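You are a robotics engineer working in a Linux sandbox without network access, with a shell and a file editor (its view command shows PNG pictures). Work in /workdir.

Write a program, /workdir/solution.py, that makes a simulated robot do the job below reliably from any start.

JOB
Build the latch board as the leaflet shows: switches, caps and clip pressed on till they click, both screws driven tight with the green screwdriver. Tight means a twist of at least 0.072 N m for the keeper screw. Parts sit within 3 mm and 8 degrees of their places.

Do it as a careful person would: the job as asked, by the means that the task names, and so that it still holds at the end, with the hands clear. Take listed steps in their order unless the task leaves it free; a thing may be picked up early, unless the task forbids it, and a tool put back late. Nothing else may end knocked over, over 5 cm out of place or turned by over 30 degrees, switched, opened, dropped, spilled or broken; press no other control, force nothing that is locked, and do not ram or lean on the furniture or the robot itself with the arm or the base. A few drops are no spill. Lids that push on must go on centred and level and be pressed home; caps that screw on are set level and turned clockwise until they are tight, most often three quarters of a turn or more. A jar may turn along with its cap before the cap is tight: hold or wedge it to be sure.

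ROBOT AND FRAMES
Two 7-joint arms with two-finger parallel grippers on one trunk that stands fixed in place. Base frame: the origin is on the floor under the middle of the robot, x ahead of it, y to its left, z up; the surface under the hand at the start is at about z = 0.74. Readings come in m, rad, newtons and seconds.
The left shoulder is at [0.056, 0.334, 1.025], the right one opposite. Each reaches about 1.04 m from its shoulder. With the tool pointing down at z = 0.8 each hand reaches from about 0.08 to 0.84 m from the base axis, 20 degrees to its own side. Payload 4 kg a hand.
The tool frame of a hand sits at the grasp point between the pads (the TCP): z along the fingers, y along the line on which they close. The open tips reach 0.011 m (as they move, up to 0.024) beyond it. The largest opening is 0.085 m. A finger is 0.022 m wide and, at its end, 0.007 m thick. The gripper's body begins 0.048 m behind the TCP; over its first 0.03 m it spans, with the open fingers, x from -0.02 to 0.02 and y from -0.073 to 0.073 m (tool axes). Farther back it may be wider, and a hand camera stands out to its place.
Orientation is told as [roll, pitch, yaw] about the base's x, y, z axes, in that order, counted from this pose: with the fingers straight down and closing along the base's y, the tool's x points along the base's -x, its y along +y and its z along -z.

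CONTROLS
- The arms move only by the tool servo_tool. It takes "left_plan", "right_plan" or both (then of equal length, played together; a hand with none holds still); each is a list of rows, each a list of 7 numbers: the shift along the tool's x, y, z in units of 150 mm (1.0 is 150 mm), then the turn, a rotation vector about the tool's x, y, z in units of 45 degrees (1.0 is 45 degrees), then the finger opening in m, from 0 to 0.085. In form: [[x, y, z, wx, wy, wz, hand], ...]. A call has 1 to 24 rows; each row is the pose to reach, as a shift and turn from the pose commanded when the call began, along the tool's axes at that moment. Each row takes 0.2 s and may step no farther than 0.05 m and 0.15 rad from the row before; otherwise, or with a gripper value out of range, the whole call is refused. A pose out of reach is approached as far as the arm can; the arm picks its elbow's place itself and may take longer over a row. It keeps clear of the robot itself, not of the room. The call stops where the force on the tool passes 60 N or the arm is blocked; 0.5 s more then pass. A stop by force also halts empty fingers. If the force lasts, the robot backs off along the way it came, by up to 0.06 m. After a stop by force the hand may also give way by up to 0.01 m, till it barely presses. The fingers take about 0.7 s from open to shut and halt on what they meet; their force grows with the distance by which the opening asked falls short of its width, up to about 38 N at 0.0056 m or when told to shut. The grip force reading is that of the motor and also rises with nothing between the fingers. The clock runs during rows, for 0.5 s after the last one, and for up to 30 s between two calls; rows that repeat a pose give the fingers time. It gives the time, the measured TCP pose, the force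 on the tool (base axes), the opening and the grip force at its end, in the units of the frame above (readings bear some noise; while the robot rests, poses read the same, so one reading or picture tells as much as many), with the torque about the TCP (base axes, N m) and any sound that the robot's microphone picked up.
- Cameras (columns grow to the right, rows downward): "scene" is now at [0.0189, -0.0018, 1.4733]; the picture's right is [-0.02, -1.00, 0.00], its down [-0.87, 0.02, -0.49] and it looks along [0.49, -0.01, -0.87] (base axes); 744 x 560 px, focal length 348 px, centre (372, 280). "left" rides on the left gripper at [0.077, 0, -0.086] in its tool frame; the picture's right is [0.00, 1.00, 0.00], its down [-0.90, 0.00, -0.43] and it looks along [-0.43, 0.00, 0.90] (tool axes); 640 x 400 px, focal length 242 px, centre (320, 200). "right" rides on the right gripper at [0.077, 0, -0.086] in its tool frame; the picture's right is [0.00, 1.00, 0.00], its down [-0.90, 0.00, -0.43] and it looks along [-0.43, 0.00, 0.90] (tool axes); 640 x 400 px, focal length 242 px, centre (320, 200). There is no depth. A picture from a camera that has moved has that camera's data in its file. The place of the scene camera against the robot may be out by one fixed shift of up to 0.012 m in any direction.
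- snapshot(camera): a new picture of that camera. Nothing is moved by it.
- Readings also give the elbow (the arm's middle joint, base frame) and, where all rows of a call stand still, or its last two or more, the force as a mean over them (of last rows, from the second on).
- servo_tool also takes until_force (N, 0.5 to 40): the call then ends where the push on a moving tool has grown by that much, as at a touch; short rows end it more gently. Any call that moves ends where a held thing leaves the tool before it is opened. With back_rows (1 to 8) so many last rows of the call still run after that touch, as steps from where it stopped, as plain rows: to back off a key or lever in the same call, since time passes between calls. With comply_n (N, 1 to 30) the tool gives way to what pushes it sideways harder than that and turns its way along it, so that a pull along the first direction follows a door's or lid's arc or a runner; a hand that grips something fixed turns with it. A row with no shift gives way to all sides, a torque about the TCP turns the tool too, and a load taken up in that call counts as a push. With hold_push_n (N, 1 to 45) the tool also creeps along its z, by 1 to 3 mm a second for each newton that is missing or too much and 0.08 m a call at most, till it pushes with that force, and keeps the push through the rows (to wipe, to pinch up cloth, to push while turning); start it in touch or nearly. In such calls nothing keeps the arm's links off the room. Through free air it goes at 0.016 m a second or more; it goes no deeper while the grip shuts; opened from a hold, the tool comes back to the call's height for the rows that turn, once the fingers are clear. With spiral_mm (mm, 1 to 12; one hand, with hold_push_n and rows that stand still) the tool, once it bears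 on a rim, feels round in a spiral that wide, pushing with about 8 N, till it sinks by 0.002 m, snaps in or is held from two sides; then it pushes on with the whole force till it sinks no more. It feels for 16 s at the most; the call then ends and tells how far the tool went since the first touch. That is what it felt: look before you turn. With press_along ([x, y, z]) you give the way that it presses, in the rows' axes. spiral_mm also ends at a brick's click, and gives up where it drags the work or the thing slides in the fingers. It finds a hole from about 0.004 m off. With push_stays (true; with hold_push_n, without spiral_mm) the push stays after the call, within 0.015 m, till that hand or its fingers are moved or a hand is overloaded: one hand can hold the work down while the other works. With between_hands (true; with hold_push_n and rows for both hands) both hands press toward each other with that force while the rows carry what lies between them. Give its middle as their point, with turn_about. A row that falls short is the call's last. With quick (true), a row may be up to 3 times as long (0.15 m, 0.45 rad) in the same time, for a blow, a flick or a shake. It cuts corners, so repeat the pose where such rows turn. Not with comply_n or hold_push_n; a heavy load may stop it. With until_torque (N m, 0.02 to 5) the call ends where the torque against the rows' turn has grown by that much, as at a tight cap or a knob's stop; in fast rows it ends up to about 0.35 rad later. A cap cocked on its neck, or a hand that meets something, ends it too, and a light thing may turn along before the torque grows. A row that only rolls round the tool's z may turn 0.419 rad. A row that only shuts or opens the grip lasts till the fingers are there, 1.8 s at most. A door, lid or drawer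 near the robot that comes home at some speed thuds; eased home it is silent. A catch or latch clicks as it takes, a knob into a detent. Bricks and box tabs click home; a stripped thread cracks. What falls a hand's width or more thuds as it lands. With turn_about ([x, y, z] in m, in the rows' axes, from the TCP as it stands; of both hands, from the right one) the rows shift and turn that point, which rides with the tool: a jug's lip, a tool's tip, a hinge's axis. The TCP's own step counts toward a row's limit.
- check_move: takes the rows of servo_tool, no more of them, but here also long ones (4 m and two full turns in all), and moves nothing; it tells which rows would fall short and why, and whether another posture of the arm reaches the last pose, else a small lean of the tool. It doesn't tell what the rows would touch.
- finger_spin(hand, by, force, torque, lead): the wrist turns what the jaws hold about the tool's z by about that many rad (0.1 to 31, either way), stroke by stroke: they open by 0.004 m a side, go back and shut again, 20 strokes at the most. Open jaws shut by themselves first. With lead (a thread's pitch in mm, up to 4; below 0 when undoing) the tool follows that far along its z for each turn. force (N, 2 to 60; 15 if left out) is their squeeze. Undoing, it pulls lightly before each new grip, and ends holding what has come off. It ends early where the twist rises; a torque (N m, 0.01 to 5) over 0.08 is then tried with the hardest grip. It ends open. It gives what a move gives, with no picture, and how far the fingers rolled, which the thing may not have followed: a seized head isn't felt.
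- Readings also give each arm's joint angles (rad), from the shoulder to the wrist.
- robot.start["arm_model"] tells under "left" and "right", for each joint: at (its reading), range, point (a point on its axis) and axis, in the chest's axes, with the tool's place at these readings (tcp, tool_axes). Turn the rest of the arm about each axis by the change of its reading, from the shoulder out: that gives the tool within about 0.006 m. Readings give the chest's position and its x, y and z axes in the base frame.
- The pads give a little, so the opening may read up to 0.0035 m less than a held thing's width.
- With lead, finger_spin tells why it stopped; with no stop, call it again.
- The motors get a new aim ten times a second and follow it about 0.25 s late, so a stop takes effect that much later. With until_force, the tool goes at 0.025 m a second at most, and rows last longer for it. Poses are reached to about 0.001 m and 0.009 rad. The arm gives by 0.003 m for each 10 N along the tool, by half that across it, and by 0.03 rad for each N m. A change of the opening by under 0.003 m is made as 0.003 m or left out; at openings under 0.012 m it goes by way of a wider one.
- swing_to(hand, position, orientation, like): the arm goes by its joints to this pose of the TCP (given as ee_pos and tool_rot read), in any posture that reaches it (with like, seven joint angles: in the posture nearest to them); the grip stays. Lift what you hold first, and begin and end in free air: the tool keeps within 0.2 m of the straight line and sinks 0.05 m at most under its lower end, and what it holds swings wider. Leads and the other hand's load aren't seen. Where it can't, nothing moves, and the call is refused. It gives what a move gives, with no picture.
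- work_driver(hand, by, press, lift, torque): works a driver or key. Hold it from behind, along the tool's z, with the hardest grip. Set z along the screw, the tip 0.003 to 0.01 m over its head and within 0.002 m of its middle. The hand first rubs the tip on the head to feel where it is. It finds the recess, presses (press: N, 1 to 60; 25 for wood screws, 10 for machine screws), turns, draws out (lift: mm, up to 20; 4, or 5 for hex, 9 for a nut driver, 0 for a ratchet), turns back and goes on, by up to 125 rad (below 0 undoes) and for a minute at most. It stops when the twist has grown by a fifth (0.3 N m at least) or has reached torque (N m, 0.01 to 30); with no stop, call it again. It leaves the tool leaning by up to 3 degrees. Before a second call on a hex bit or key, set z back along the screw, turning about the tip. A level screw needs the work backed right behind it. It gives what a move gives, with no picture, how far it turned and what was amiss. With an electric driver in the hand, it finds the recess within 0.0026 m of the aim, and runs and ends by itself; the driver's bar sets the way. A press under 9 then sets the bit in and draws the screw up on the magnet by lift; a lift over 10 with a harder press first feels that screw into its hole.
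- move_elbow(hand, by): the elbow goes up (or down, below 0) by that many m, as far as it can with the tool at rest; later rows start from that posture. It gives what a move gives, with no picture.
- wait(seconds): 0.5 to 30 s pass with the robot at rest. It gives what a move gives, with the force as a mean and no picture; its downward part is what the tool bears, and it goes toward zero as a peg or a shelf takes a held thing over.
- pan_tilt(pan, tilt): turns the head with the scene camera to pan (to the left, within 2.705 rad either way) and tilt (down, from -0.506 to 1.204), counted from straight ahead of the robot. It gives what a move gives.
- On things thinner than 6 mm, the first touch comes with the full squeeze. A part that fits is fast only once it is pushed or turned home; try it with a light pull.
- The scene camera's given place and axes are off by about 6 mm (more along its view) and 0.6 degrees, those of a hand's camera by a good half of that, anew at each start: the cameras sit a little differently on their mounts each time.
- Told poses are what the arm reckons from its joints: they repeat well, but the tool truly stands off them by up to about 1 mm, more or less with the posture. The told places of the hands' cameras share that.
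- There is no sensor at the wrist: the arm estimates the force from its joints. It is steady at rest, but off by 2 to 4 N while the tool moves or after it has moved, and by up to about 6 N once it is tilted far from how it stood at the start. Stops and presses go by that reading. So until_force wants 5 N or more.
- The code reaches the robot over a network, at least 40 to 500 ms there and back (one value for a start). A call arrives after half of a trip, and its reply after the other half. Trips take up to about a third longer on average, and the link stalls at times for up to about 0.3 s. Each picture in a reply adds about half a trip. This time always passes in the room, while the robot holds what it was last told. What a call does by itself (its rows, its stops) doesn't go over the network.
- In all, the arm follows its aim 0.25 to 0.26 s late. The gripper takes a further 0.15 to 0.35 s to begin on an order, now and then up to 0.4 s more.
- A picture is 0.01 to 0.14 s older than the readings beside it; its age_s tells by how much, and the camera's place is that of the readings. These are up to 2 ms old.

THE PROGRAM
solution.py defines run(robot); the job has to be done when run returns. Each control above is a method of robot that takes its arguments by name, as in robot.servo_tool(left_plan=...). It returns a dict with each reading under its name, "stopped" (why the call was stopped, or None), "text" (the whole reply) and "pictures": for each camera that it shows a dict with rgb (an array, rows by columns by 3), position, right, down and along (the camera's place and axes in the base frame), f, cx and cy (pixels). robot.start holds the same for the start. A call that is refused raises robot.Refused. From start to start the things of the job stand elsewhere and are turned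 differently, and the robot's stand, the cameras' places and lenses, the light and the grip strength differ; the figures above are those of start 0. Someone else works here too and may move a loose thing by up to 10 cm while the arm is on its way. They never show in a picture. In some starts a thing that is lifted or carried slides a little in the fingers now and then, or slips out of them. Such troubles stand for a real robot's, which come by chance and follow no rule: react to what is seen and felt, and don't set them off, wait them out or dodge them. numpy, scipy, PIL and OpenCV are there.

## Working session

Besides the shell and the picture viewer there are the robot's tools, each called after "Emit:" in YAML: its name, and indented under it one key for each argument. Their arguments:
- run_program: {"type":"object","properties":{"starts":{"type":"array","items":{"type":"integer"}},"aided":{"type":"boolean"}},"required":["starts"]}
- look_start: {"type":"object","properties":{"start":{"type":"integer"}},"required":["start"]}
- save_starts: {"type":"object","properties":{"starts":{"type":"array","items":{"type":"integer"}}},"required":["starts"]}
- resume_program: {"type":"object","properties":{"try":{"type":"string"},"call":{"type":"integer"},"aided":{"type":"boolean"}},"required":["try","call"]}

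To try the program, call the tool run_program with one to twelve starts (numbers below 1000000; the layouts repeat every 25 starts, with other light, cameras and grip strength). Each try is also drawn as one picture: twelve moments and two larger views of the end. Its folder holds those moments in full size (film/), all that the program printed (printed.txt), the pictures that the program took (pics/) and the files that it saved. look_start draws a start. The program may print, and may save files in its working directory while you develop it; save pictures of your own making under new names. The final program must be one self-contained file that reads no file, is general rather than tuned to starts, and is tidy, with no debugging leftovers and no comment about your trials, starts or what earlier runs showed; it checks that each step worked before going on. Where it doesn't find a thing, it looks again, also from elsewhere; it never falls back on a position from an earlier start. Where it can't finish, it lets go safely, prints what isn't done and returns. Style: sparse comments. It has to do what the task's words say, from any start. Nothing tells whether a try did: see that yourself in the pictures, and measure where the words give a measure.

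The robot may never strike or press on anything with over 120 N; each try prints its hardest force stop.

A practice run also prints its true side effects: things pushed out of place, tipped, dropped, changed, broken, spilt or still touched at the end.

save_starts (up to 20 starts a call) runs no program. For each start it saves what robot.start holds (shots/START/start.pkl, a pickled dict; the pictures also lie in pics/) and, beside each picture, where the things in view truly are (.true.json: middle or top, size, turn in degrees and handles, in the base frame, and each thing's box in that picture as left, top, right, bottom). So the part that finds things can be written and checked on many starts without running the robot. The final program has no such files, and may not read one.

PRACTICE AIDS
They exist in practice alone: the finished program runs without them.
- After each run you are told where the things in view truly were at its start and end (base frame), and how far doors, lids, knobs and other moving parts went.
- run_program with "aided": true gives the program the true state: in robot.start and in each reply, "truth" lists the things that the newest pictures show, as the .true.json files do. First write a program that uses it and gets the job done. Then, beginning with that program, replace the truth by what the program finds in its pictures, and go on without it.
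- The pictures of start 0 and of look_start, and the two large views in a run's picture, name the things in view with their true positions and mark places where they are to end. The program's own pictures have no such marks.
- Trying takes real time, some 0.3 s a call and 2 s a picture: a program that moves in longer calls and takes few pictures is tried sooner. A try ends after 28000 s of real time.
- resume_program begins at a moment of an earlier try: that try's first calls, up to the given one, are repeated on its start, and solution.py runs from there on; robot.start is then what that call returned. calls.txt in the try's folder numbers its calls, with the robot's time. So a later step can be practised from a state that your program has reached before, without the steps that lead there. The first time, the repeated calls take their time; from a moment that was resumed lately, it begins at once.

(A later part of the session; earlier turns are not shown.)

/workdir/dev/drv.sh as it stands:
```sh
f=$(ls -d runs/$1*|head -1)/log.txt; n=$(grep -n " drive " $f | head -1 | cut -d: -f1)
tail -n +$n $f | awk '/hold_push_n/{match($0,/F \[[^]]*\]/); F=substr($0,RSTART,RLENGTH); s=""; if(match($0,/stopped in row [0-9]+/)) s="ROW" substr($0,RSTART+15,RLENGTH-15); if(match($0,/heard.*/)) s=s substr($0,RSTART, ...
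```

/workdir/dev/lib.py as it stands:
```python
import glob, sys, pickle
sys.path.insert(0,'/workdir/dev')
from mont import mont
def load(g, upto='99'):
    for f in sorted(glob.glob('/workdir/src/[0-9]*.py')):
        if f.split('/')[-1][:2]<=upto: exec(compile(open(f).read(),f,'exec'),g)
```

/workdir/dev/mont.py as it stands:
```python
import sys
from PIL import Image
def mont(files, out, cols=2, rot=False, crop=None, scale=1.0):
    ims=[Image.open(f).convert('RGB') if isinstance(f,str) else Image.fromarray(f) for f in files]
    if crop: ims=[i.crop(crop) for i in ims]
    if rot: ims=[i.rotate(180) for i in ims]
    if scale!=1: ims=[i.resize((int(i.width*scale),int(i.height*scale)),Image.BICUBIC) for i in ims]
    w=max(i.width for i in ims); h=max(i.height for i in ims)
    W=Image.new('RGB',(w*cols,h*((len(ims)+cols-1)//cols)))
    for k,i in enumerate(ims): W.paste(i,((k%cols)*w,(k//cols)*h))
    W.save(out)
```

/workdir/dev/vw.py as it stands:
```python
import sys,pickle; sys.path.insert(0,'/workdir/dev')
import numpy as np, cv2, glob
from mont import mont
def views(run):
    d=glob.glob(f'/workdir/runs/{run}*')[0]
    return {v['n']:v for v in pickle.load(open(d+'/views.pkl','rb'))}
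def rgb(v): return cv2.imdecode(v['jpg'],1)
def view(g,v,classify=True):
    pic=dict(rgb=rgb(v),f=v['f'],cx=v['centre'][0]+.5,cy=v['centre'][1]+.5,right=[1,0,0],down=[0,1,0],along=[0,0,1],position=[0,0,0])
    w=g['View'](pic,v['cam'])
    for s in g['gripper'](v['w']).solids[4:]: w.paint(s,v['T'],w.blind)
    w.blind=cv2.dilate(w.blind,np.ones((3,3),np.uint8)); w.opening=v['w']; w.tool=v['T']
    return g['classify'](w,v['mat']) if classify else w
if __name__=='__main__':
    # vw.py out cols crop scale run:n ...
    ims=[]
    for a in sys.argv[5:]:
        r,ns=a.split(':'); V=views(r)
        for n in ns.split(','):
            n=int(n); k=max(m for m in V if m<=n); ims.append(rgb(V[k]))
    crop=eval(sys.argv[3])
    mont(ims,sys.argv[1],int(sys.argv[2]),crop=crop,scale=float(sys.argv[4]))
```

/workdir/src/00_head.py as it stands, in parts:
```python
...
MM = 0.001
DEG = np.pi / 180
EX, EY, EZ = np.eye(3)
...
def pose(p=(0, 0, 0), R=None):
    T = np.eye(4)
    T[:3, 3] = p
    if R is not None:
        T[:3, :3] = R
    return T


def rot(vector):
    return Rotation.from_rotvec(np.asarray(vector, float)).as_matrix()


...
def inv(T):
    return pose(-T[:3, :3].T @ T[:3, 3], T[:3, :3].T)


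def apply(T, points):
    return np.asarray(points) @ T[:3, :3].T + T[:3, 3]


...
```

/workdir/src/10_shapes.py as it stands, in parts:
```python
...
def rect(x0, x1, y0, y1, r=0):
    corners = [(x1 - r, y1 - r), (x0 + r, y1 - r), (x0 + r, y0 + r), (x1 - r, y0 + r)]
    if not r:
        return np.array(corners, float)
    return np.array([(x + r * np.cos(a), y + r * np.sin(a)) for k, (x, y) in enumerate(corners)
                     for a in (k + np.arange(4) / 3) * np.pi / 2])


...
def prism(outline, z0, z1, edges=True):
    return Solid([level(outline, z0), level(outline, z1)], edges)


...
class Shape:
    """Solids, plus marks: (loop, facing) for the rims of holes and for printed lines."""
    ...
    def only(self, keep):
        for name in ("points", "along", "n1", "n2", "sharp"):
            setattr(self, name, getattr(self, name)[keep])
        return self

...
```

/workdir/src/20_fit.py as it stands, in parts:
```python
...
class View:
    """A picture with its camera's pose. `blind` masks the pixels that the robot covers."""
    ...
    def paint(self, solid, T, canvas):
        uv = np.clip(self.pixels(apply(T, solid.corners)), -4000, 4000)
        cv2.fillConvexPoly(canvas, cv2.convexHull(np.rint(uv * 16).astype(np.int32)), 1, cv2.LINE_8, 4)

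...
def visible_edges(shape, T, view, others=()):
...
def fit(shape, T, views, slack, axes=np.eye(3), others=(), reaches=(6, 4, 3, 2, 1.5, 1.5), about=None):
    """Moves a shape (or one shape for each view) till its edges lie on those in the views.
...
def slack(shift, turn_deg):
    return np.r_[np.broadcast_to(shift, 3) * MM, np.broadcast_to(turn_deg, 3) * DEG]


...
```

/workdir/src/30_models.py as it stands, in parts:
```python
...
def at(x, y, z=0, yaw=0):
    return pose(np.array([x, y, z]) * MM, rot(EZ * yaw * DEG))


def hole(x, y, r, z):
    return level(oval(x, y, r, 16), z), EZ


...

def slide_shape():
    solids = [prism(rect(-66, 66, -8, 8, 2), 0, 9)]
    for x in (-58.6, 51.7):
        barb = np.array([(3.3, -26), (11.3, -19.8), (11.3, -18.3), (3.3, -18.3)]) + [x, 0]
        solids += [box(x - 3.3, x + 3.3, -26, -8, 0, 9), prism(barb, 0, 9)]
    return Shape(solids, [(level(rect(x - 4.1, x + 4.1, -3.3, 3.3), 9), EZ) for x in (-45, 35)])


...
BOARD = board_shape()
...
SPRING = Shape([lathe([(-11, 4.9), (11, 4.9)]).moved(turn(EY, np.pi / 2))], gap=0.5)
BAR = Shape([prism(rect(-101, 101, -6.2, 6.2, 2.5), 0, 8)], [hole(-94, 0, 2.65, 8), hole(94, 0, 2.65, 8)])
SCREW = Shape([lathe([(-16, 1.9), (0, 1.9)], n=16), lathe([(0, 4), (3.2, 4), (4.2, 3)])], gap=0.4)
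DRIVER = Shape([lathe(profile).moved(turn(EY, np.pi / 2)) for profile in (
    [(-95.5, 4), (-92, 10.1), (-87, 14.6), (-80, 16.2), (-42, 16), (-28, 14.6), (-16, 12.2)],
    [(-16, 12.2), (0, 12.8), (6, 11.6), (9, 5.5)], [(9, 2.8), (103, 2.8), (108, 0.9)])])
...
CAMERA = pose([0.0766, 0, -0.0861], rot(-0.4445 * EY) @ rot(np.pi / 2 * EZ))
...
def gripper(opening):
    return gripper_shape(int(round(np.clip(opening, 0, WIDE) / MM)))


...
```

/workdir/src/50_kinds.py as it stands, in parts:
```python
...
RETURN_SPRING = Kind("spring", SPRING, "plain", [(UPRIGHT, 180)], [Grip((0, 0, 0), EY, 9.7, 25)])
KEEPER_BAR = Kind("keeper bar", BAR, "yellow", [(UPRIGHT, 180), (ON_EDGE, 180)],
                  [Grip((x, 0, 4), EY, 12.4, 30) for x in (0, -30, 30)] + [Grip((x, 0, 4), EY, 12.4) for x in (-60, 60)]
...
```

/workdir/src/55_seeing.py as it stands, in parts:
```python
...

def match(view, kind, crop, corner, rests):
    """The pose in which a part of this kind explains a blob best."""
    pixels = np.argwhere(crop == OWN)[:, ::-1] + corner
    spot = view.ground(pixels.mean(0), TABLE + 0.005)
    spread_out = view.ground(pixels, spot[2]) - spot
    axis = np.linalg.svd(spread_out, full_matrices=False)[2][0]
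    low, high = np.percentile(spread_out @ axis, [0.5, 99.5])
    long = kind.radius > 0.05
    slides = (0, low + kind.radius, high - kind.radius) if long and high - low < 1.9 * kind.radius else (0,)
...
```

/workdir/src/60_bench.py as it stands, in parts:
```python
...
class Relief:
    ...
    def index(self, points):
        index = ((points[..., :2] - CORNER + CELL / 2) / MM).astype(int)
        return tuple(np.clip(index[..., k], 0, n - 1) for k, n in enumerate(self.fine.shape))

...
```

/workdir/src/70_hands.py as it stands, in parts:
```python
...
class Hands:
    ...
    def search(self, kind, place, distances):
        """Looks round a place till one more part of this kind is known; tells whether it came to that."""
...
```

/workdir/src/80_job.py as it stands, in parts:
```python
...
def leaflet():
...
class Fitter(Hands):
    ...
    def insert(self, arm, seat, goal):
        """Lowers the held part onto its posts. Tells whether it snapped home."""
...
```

```bash
cd /workdir; cat dev/x6.py | tail -25; tail -12 runs/010_start0/printed.txt | cut -c1-330; echo; tail -8 runs/011_start0/printed.txt | cut -c1-330; echo; bash dev/drv.sh 021_start6 60 | grep -v measure_board
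```

```text
    P,f=fit(DRIVER,P,[v2],slack([2,2,.3],[.1,.1,2]),reaches=(4,3,2,2)); print(P[:3,3]*1000,P[:3,0],f)
    T=P@G; r=g.through(T,rest=2); assert g.miss(T)[0]<0.003; r=g.play([g.T]*4,0.0); held=inv(g.T)@P
    g.through(shifted(g.T,EZ*0.12),rest=2); v=shot(g,'held')
    P1,f=fit(DRIVER,g.T@held,[v],slack([1,1,1],[1,2,1]),axes=g.T[:3,:3],reaches=(6,4,3,2,2)); held=inv(g.T)@P1; print('held',held[:3,3]*1000,held[:3,0],f)
    ax=unit([0,g.side,-1]); D=pose([0.5,0.0,0.97],frame([0,g.side,1],ax))
    TL=D@inv(held)
    goto(g,TL); say('offer',g,link.readings,TL); D=g.T@held
    ax=D[:3,0]
    TR=min([pose(apply(D,[-0.050,0,0]),frame(ax,s*EX)) for s in (1,-1)],key=lambda T:t.strain(T))
    goto(t,TR@pose([0,0,-0.08]),grip=0.05); v=shot(t,'offer')
    r=t.through(TR,rest=2); say('on',t,r,TR); assert t.miss(TR)[0]<0.003
    r=t.play([t.T]*4,0.0); say('shut',t,r,TR); held=inv(t.T)@D
    r=g.play([g.T]*3,0.05)
    g.through(g.T@pose([0.07,0,-0.05]),rest=2); v0=shot(g,'offer'); v=shot(t,'offer')
    D2,f=fit(DRIVER,t.T@held,[v0,v],slack([1,2,2],[.1,1,1]),axes=D[:3,:3],reaches=(4,3,2,2)); held=inv(t.T)@D2; print('tip',apply(held,[.108,0,0])*1000,held[:3,0],f)
    goto(g,pose([0.40,-0.42,0.95],facing(-90*DEG)))
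    tip=apply(held,[.108,0,0]); head=apply(B,[-0.0946,0.0303,0.019+0.009])
    Rr=facing(120*DEG); T=pose(head+EZ*0.006-Rr@tip,Rr)
    goto(t,shifted(T,EZ*0.03)); 
    goto(g,pose(head+[0,-0.125,0.10],facing(90*DEG,-35*DEG)),grip=WIDE); say('watch',g,link.readings)
    r=t.through(T,rest=2); say('over',t,r,T); shot(t,'over'); shot(g,'over')
    for k in range(3):
        r=link.call('work_driver',hand=t.name,by=60,press=10,lift=4,torque=0.1); say('drive',t,r,T); print(t.reading('moment')); shot(g,'over')
        if r['stopped']: break
    t.through(shifted(t.T,EZ*0.03),rest=2); shot(g,'over')
R tip [ -0.3   0.4 166.5] [-0.01  0.01  1.  ] 0.6095759847846995
both tip [ -1.12   0.34 167.54] [-0.01  0.01  1.  ] 0.6183187265118336
head [ 0.67 -0.02  0.77]
over d=[1.33 0.72 1.49] r=[-0.19  0.24  0.08] F [ 0.1 -0.8 -2.5] w 29.1 q [ 0.41  1.19 -0.81  0.18  0.77  1.83  0.5 ] 
watch  F [0.1 0.3 0.2] w 85.3 q [ 0.2   0.94 -0.05  1.04 -0.43  1.1  -1.61] 
[[-0.008835239524058826, -0.9999522368161488, 0.004178831048680455, -0.000167447880330851], [0.008223023762266676, -0.004251507445733761, -0.9999571523643622, -0.0005436609084199517], [0.9999271575583686, -0.008800498327923284, 0.00826019409109204, 0.05954850205819162], [0.0, 0.0, 0.0, 1.0]]
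drive d=[ -3.37   5.62 -28.51] r=[ -4.75  -0.38 -44.9 ] F [-0.4  1.3 -4.6] w 29.1 q [ 0.5   1.28 -0.76  0.02  0.81  1.9  -0.23] turned: 0.087 | stopped: the bit has slid off the head
[ 0.5   1.28 -0.76  0.02  0.81  1.9  -0.23]
drive d=[ -3.27   3.02 -27.01] r=[ -4.18   0.42 -44.69] F [-0.4 -0.4 -3.3] w 29.1 q [ 0.48  1.28 -0.76  0.02  0.79  1.91 -0.22] turned: 0.0 | stopped: the arm has no room here
[ 0.48  1.28 -0.76  0.02  0.79  1.91 -0.22]
drive d=[ -3.87  -7.28 -44.71] r=[  -4.98    0.77 -108.29] F [-1.4  0.7 -2.8] w 29.1 q [ 0.4   1.24 -0.7   0.22  0.66  1.81 -1.38] turned: 0.698 | stopped: the bit has left its recess
[ 0.4   1.24 -0.7   0.22  0.66  1.81 -1.38]

offer d=[-0.1  -0.13 -0.67] r=[ 0.32 -0.05  0.  ] F [ 1.2  1.8 -3.7] w 27.2 q [ 0.09  0.51 -0.22  1.71 -0.86  0.89 -1.29] 
on d=[ 0.12 -0.01 -0.11] r=[0.11 0.02 0.01] F [-0.9 -0.1  1.4] w 50.4 q [-0.31  0.58 -0.74  1.69 -0.5   0.81  0.02] 
shut d=[ 0.12  0.39 -0.01] r=[0.17 0.02 0.07] F [-1.   0.7  1.3] w 28.8 q [-0.31  0.58 -0.74  1.69 -0.5   0.81  0.02] 
tip [  0.69   0.82 157.18] [0.   0.01 1.  ] 0.5878495139250696
watch  F [ 3.5 -0.4 -4.3] w 85.3 q [ 0.3   0.99  0.    0.97 -0.67  1.07 -1.57] 
over d=[ 0.22 -0.05  0.31] r=[-0.16  0.04  0.03] F [ 0.6  0.2 -0.1] w 28.8 q [ 0.1   0.92 -0.46  0.81  0.36  1.46  0.62] 
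drive d=[ -5.78  -0.85 -31.19] r=[  3.2   -1.08 145.  ] F [2.3 2.  0.8] w 28.8 q [ 0.57  1.01  0.87  0.87 -0.68  1.53 -1.43] turned: 0.0 | stopped: the bit has found no recess
[-0.23  0.33  0.12]

 320 591 drive <screw -94,30>
 328 607 = measure_hold pic328 found 1.0 d[0.8 0.1 0.6] r[-0. -0.3 -0.2]
 328 607 hand_over R
 333 620 = measure_driver found 0.546 tip [112.6 -1.7 0.7] d[-1.2 -1.4 6.8] r[ 0.1 -2.3 -0.5]
 339 631 = measure_driver found 0.545 tip [ -1.3 3.8 158.8] d[-0.3 3.5 0.6] r[-1.3 -0.1 -0. ]
 343 644 = measure_hold pic343 found 0.6 d[-0.8 -0.6 0.2] r[-0.1 0.1 -0. ]
346 report 0 [-1. -1. -0.4] False F [-1.8 -0.4 8.4] 
 350 664 = measure_hold pic350 found 0.1 d[-0.2 -0.2 0.2] r[ 0.2 0. -0. ]
353 report 1 [-0.9 -0.6 -1.3] False F [-0.9 -0.9 9.3] 
 357 686 = measure_hold pic357 found 0.0 d[-0. -0.1 0.2] r[ 0.1 0.1 -0. ]
360 report 2 [-0.8 -0.7 -1.9] False F [-0.5 -0.6 8.6] 
 364 705 = measure_hold pic364 found 0.3 d[ 0.1 -0.1 0.3] r[ 0.1 0.1 -0. ]
367 report 3 [-0.4 -1.2 -3. ] False F [-2.3 0.1 9.5] 
 371 727 = measure_hold pic371 found 0.2 d[-0.3 -0.1 0.1] r[ 0.1 -0. -0. ]
374 report 4 [-0.2 -1. -3.5] False F [-1.4 0.4 8.4] 
 378 746 = measure_hold pic378 found 0.4 d[ 0.3 -0. 0.3] r[ 0.1 0. -0. ]
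381 report 5 [-0.4 -1.5 -4.4] False F [-2.1 1.1 8.6] 
 385 767 = measure_hold pic385 found 0.0 d[-0.2 -0.1 0.4] r[ 0.1 -0.1 -0. ]
388 report 6 [-0.9 -0.9 -5.5] False F [-1.7 0.2 9. ] 
 392 787 = measure_hold pic392 found 0.1 d[-0.2 -0. 0.2] r[ 0.1 -0. -0. ]
395 report 7 [-0.7 -0.8 -6.2] False F [-1.7 0.9 8.7] 
 399 810 = measure_hold pic399 found 0.0 d[-0.1 -0. 0.2] r[ 0.1 -0.1 -0. ]
403 report 8 [ 0.6 -0.9 -6.2] True F [ 0.3 0.2 -0.2] ROW5
 406 822 = drive {'stopped': None, 'text': "time: 821.8\nleft_ee_pos: [0.6712
 406 822 drive <screw 94,30>
 406 822 hand_over L
 411 833 = measure_driver found 0.578 tip [ -0.7 1.4 158.9] d[ 1.9 -0. -1.8] r[-0.1 0.1 -0. ]
 417 844 = measure_driver found 0.551 tip [114. -0.4 5.7] d[-0. -0.3 3.9] r[ 0. -1.7 0. ]
 431 871 = measure_hold pic431 found 0.5 d[-0.3 0.1 1.3] r[-0. -1.1 0. ]
 444 899 = measure_hold pic444 found 0.3 d[ 2.4 0.2 -4.1] r[-0.1 1.7 -0.4]
 444 899 hand_over L
 448 908 = measure_driver found 0.515 tip [114.7 -0.7 -2. ] d[-0.1 -0.2 13.1] r[ 0. -3.9 -0.1]
 454 919 = measure_driver found 0.608 tip [ -0.1 -1.2 161.1] d[ 0.4 -1.6 2.9] r[ 0.7 0.1 -0. ]
 459 935 = measure_hold pic459 found 0.0 d[0. 0.3 0.1] r[0. 0.4 0. ]
462 report 0 [ 0.5 -0.7 -3.3] False F [-0.3 -1.5 10.2] 
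 466 954 = measure_hold pic466 found 0.3 d[-0.3 0. -0.2] r[ 0. -0.3 0. ]
469 report 1 [ 0.7 -0.2 -3.8] False F [ 0.1 -0.5 6.9] 
 473 974 = measure_hold pic473 found 0.0 d[ 0.2 0.2 -0.3] r[-0. 0.7 0. ]
476 report 2 [ 0.8 -1.3 -4.1] False F [-1.4 0.7 7.1] 
 480 994 = measure_hold pic480 found 0.1 d[ 0. 0.1 -0.4] r[0. 0.1 0. ]
483 report 3 [ 0.9 -0.9 -4.6] False F [-1.2 -1.8 9.2] 
 487 1014 = measure_hold pic487 found 0.2 d[-0.1 0.1 -0.2] r[ 0. -0.4 0. ]
490 report 4 [ 1.3 -0. -4.7] False F [-0.4 1.7 9.6] 
 494 1034 = measure_hold pic494 found 0.2 d[ 0.2 -0. -0. ] r[0.2 0.6 0. ]
497 report 5 [ 1.8 -1. -5.4] False F [0.7 0.1 9. ] 
```

```bash
cd /workdir; grep -il crack runs/*/log.txt runs/*/printed.txt; python - <<'E'
import pickle,glob,numpy as np
np.set_printoptions(precision=2,suppress=True,linewidth=200)
for d in sorted(glob.glob('runs/02[01]*')):
    try: J=pickle.load(open(d+'/joints.pkl','rb'))
    except Exception: continue
    for a in('left','right'):
        q=np.array([j[1][a+'_joint angles'] for j in J])
        print(d[5:],a[0],q.min(0),q.max(0),((abs(q[:,0])>1.9)|(abs(q[:,2])>2.2)|(q[:,5]<0.1)).sum())
for d in sorted(glob.glob('shots/*'))[:25]:
    s=pickle.load(open(d+'/start.pkl','rb')); print(d,np.array(s['left_joint angles'])[:3],np.array(s['right_joint angles'])[:3],end=' | ')
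print(np.array(s['arm_model']['left']['range']))
E
```

```text
021_start0 l [-1.52  0.28 -1.64  0.74 -0.39  0.41 -2.32] [0.55 1.82 0.37 2.11 0.93 1.55 2.7 ] 0
021_start0 r [-1.17  0.1  -0.89  0.63 -1.3   0.6  -1.89] [1.23 1.59 0.68 2.1  0.99 1.5  2.94] 0
021_start4 l [ 1.61 -1.56  1.3   0.88  0.57  1.19 -2.15] [ 3.07 -0.74  2.37  2.13  1.56  1.82  2.6 ] 61
021_start4 r [-0.66  0.1  -0.57  0.91  0.02  0.84  2.31] [ 0.16  0.94 -0.21  2.1   0.45  1.24  3.  ] 0
021_start6 l [-1.14  0.08 -0.92  0.55 -1.43  0.65 -2.31] [0.86 1.62 0.89 2.11 0.62 1.66 3.02] 0
021_start6 r [-1.52  0.09 -1.63  0.48 -0.98  0.53 -2.06] [1.03 1.69 0.6  2.11 0.95 1.66 2.9 ] 0
021_start7 l [-1.52  0.13 -1.49  0.64 -0.36  0.48 -1.93] [0.58 1.51 0.37 2.08 1.55 1.53 2.74] 0
021_start7 r [-0.81  0.1  -0.56  0.62 -1.02  0.6  -1.65] [1.49 1.43 0.86 2.1  0.45 1.32 3.02] 0
shots/0 [-0.76  0.61 -1.35] [-0.02  0.57 -0.7 ] | shots/1 [ 0.29  0.38 -0.38] [-0.58  0.57 -1.3 ] | shots/10 [-0.5   0.51 -1.04] [-0.23  0.58 -0.9 ] | shots/11 [-0.04  0.2  -0.49] [-0.19  0.31 -0.82] | shots/2 [-0.76  0.5  -1.3 ] [-0.01  0.54 -0.65] | shots/3 [-0.54  0.39 -0.98] [ 0.14  0.36 -0.56] | shots/4 [ 2.17 -0.74  1.34] [ 0.02  0.56 -0.58] | shots/5 [-0.3   0.42 -0.81] [ 0.14  0.38 -0.55] | shots/6 [-0.13  0.36 -0.45] [-0.39  0.23 -0.9 ] | shots/7 [-0.7   0.53 -1.25] [ 0.1   0.39 -0.61] | shots/8 [-0.1   0.26 -0.64] [-0.52  0.58 -1.2 ] | shots/9 [-0.7   0.48 -1.22] [-0.06  0.55 -0.71] | [[-3.05  3.05]
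 [-2.2   2.2 ]
 [-3.05  3.05]
 [ 0.03  2.53]
 [-3.05  3.05]
 [-2.04  2.04]
 [-3.05  3.05]]
```

```bash
cd /workdir; python - <<'E'
import re
p='src/30_models.py'; s=open(p).read()
s=s.replace('''def slide_shape():''','''def bar_shape(beyond=-1):
    shape = Shape([prism(rect(-101, 101, -6.2, 6.2, 2.5), 0, 8)], [hole(x, 0, 2.65, 8) for x in (-94, 94)], 0.5 if beyond > 0 else 1)
    return shape.only(np.abs(shape.points[:, 0]) * (1.01 - np.abs(shape.along[:, 0]) ** 8) > beyond * MM)


def slide_shape():''')
s=s.replace('''BAR = Shape([prism(rect(-101, 101, -6.2, 6.2, 2.5), 0, 8)], [hole(-94, 0, 2.65, 8), hole(94, 0, 2.65, 8)])''','''BAR, BAR_ENDS = bar_shape(), bar_shape(20)''')
open(p,'w').write(s)
p='src/55_seeing.py'; s=open(p).read()
s=s.replace('''def match(view, kind''','''def lengthwise(view, T, others=()):
    """Moves the bar along itself till its ends and holes match, which its long edges leave open."""
    fits = [fit(BAR_ENDS, T @ at(x, 0), [view], slack([2, 0.3, 0.05], 0.03), T[:3, :3], others, (3, 2, 1.5)) for x in range(-18, 19, 2)]
    P, found = max(fits, key=lambda f: f[1] * min(len(visible_edges(BAR_ENDS, f[0], view, others)) / 30, 1))
    return (P if found > 0.3 else T), found


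def match(view, kind''')
open(p,'w').write(s)
E
cat > /tmp/t1.py <<'E'
import sys; sys.path.insert(0,'/workdir/dev')
from lib import *; load(globals())
from vw import *
import re,time
np.set_printoptions(precision=1,suppress=True)
for run in '021_start0 021_start6 021_start7 020_start2 020_start3 020_start5'.split():
    try: V=views(run)
    except Exception as e: print(run,e); continue
    L=open(f'runs/{run}/log.txt').read()
    seg=L[L.index('install  <keeper bar'):]; seg=seg[:seg.index('install  <screw')]
    ns=sorted({int(l.split()[0]) for l in seg.split('\n') if re.search('= (track|measure_hold|verify)',l)})
    for n in ns:
        v=V[n]; w=view(globals(),v); tr=[t for t in v['truth'] if 'keeper bar' in t['name']][0]
        if v['load']: T=v['T']@v['load'][1]
        else: T=pose(np.array(tr['centre'])-EZ*0.004,rot(EZ*tr['yaw']*DEG))
        T=fit(BAR,T@at(5,0),[w],slack([1,1,.1],[.05,.05,1]),T[:3,:3])[0]
        t0=time.time(); P,f=lengthwise(w,T)
        print(run,n,'held' if v['load'] else '',((apply(P,EZ*.004)-tr['centre'])@P[:3,:3])*1000,round(f,2),round(time.time()-t0,1))
E
OMP_NUM_THREADS=1 python /tmp/t1.py
```

```text
021_start0 288  [ 0.5 -0.5  0. ] 0.89 0.0
021_start0 293 held [-0.3 -0.1 -0.8] 0.55 0.0
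021_start0 302  [ 0.8 -1.   0. ] 0.88 0.0
021_start0 308 held [ 1.  -0.2 -0.9] 0.58 0.0
021_start0 313  [-1.3  0.6  0. ] 0.71 0.0
021_start6 271  [-0.9  0.6  0.1] 0.84 0.0
021_start6 277 held [ 0.7 -0.7  0.2] 0.64 0.0
021_start6 282  [-0.1 -1.   0. ] 0.8 0.0
021_start7 277  [-0.7  0.6  0. ] 0.91 0.0
021_start7 283 held [-0.1 -0.6 -0.2] 0.9 0.0
021_start7 288  [0.2 0.1 0. ] 0.69 0.0
020_start2 278  [-0.1  0.3  0. ] 0.78 0.0
020_start2 283 held [-0.4 -0.1 -0.7] 0.82 0.0
020_start2 285 held [ 1.2  0.4 -0.3] 0.86 0.0
020_start2 290  [0.1 0.2 0. ] 0.84 0.0
020_start3 277  [-0.4  0.3  0. ] 0.82 0.0
020_start3 282 held [ 0.2  0.5 -0.1] 0.81 0.0
020_start3 285 held [-0.4 -0.9  0. ] 0.86 0.0
020_start3 290  [0.7 0.4 0. ] 0.89 0.0
020_start5 296  [-0.1  0.8  0. ] 0.81 0.0
020_start5 301 held [ 0.2 -0.3 -0.6] 0.79 0.0
020_start5 303 held [ 0.8 -0.  -0.4] 0.79 0.0
020_start5 308  [-0.4 -0.4  0. ] 0.85 0.0
```

```bash
cd /workdir; cat > /tmp/t2.py <<'E'
import sys; sys.path.insert(0,'/workdir/dev')
from lib import *; load(globals())
from vw import *
import re,time
np.set_printoptions(precision=1,suppress=True)
for run in '021_start0 021_start6 020_start2 020_start3 020_start5'.split():
    V=views(run); L=open(f'runs/{run}/log.txt').read()
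    if ' drive ' not in L: continue
    n0=int([l for l in L.split('\n') if ' drive ' in l][0].split()[0])
    for n in [m for m in sorted(V) if m>=n0][0:14:4]:
        tr=V[n]['truth']; b=[t for t in tr if 'latch board' in t['name']]
        if not b: continue
        b=b[0]; B=pose(b['centre'],rot(EZ*b['yaw']*DEG))
        print(run,n,[(apply(inv(B),t['centre'])*1000,t['tilt']) for t in tr if 'keeper screw' in t['name']])
print(b)
E
OMP_NUM_THREADS=1 python /tmp/t2.py | sed 's/array//g'
```

```text
021_start0 363 [(([-94.,  28.,  12.]), 0)]
021_start6 333 [(([-94.,  28.,  12.]), 0)]
021_start6 350 [(([-94.,  28.,  11.]), 0)]
021_start6 378 [(([-94.,  28.,   9.]), 0)]
020_start2 355 [(([-94.,  28.,  12.]), 0)]
020_start3 425 [(([94., 28., 12.]), 0)]
020_start5 351 [(([-94.,  28.,  12.]), 0)]
020_start5 439 [(([-94.5,  27.7,   9. ]), 3)]
020_start5 608 [(([-94.,  28.,   7.]), 0)]
{'name': 'latch board', 'centre': [0.644, 0.021, 0.756], 'size': [0.208, 0.096, 0.02], 'yaw': -90.0, 'tilt': 0, 'foot_top_z': [0.746, 0.766]}
```

```bash
cd /workdir; cut -c1-210 runs/023_start6/printed.txt | head -14; ls runs/023_start6/pics | head -30 | tr '\n' ' '; cat runs/023_start6/pics/$(ls runs/023_start6/pics | grep right | grep json | grep -v true| tail -1) | cut -c1-500
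```

```text
start [ 670.77 -120.89  770.7 ] F [1.  0.  2.8] Mz 0.01 [([0.673, -0.124, 0.763], -121.0, 0), ([0.645, -0.029, 0.756], -90.0, 0)]
b-0.1,0.004 [ 670.46 -120.62  776.3 ] F [ 0.6 -0.2 -2.4] Mz -0.2 [([0.673, -0.123, 0.769], -121.0, 2), ([0.644, -0.03, 0.759], -90.0, 2)]
   wiggled [ 671.09 -121.19  777.6 ] F [-0.8 -0.1 -1.4] Mz -0.13 [([0.673, -0.124, 0.763], -117.0, 0), ([0.644, -0.03, 0.756], -90.0, 0)]
b-0.1,0.001 [ 671.45 -121.29  776.9 ] F [-0.3  1.3 -2.5] Mz -0.2 [([0.673, -0.123, 0.763], -126.0, 0), ([0.645, -0.029, 0.756], -90.0, 0)]
b0,0.004 [ 671.94 -120.5   776.41] F [-0.4  1.4 -1.4] Mz -0.09 [([0.673, -0.123, 0.763], -135.0, 0), ([0.645, -0.029, 0.756], -90.0, 0)]
b0,0.001 [ 672.25 -120.55  776.21] F [-0.2  1.4 -2.4] Mz -0.11 [([0.673, -0.123, 0.763], -138.0, 0), ([0.645, -0.029, 0.756], -90.0, 0)]
b-0.1,0.004 [ 672.04 -120.14  775.81] F [ 1.6  1.4 -3.1] Mz -0.09 [([0.673, -0.123, 0.768], -142.0, 2), ([0.645, -0.03, 0.759], -90.0, 2)]
   wiggled [ 672.35 -120.29  776.21] F [1.4 1.3 0.8] Mz -0.07 [([0.673, -0.124, 0.763], -142.0, 0), ([0.645, -0.03, 0.756], -90.0, 0)]
b-0.03,0.004 [ 671.39 -120.61  775.92] F [0.2 0.1 0.3] Mz -0.18 [([0.673, -0.124, 0.763], -145.0, 0), ([0.645, -0.029, 0.756], -90.0, 0)]
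b-0.1,0.0005 [ 672.32 -119.89  776.22] F [ 1.7  0.4 -0.6] Mz -0.09 [([0.673, -0.124, 0.763], -148.0, 0), ([0.645, -0.029, 0.756], -90.0, 0)]
594_right.json 594_right.png 597_right.json 597_right.png 599_right.json 599_right.png 606_right.json 606_right.png 612_right.json 612_right.png 618_right.json 618_right.png 625_right.json 625_right.png 627_right.json 627_right.png 634_right.json 634_right.png 641_right.json 641_right.png {"position": [0.7263, -0.1695, 1.0239], "right": [-0.6921, -0.7217, 0.0097], "down": [-0.6543, 0.6331, 0.4137], "along": [-0.3048, 0.28, -0.9103], "f": 242.0, "cx": 320.0, "cy": 200.0, "age_s": 0.023}
```

```bash
cd /workdir; cat > /tmp/t3.py <<'E'
import sys; sys.path.insert(0,'/workdir/dev')
from lib import *; load(globals())
import json
from PIL import Image
np.set_printoptions(precision=1,suppress=True)
board=at(642.7,-29.3,750,-90); seats=leaflet()
for n in (594,597,599,606,612,618,625,627,634,641):
    p=json.load(open(f'runs/023_start6/pics/{n}_right.json')); p['rgb']=np.array(Image.open(f'runs/023_start6/pics/{n}_right.png'))
    v=View(p); T=v.T@inv(CAMERA)
    for s in gripper(0.029).solids[4:]: v.paint(s,T,v.blind)
    others=[(s.kind.shape,board@s.local) for s in seats]+[(DRIVER,T@pose([0,0,0.053],np.c_[EZ,EY,-EX]))]
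    head=apply(board,np.array([94,30,24])*MM)
    if n==594: board=fit(BOARD,board,[v],slack([3,3,.3],[.02,.02,.5]),others=others)[0]
    far=apply(board,np.array([-104,30,0])*MM)
    up=pose(far,rot(-board[:3,1]*5/200))@pose(-far)@board
    r=[fit(BOARD,B,[v],slack([1.5,1.5,0.3],[0.02,0.02,0.5]),others=others,about=head)[1] for B in (board,up)]
    P,f=fit(BOARD,board,[v],slack([1.5,1.5,0.2],[0.5,2,0.5]),board[:3,:3],others,about=far)
    print(n,np.round(r,2).tolist(),'free',round(f,2),(apply(P@inv(board),head)-head)*1000)
E
OMP_NUM_THREADS=1 python /tmp/t3.py
```

```text
594 [0.53, 0.51] free 0.54 [-0.2  0.   0.1]
597 [0.51, 0.5] free 0.51 [-0.4  0.6  5.1]
599 [0.53, 0.5] free 0.52 [-0.2  0.  -0.5]
606 [0.52, 0.5] free 0.52 [ 0.   0.4 -0.3]
612 [0.53, 0.5] free 0.54 [-0.1  0.7 -1. ]
618 [0.52, 0.48] free 0.52 [ 0.   0.7 -0.8]
625 [0.53, 0.51] free 0.5 [-0.4  0.8  3.7]
627 [0.58, 0.5] free 0.58 [-0.1  0.6 -0.7]
634 [0.58, 0.51] free 0.58 [-0.4  0.5 -0.5]
641 [0.56, 0.49] free 0.56 [-0.4  0.6 -0.7]
```

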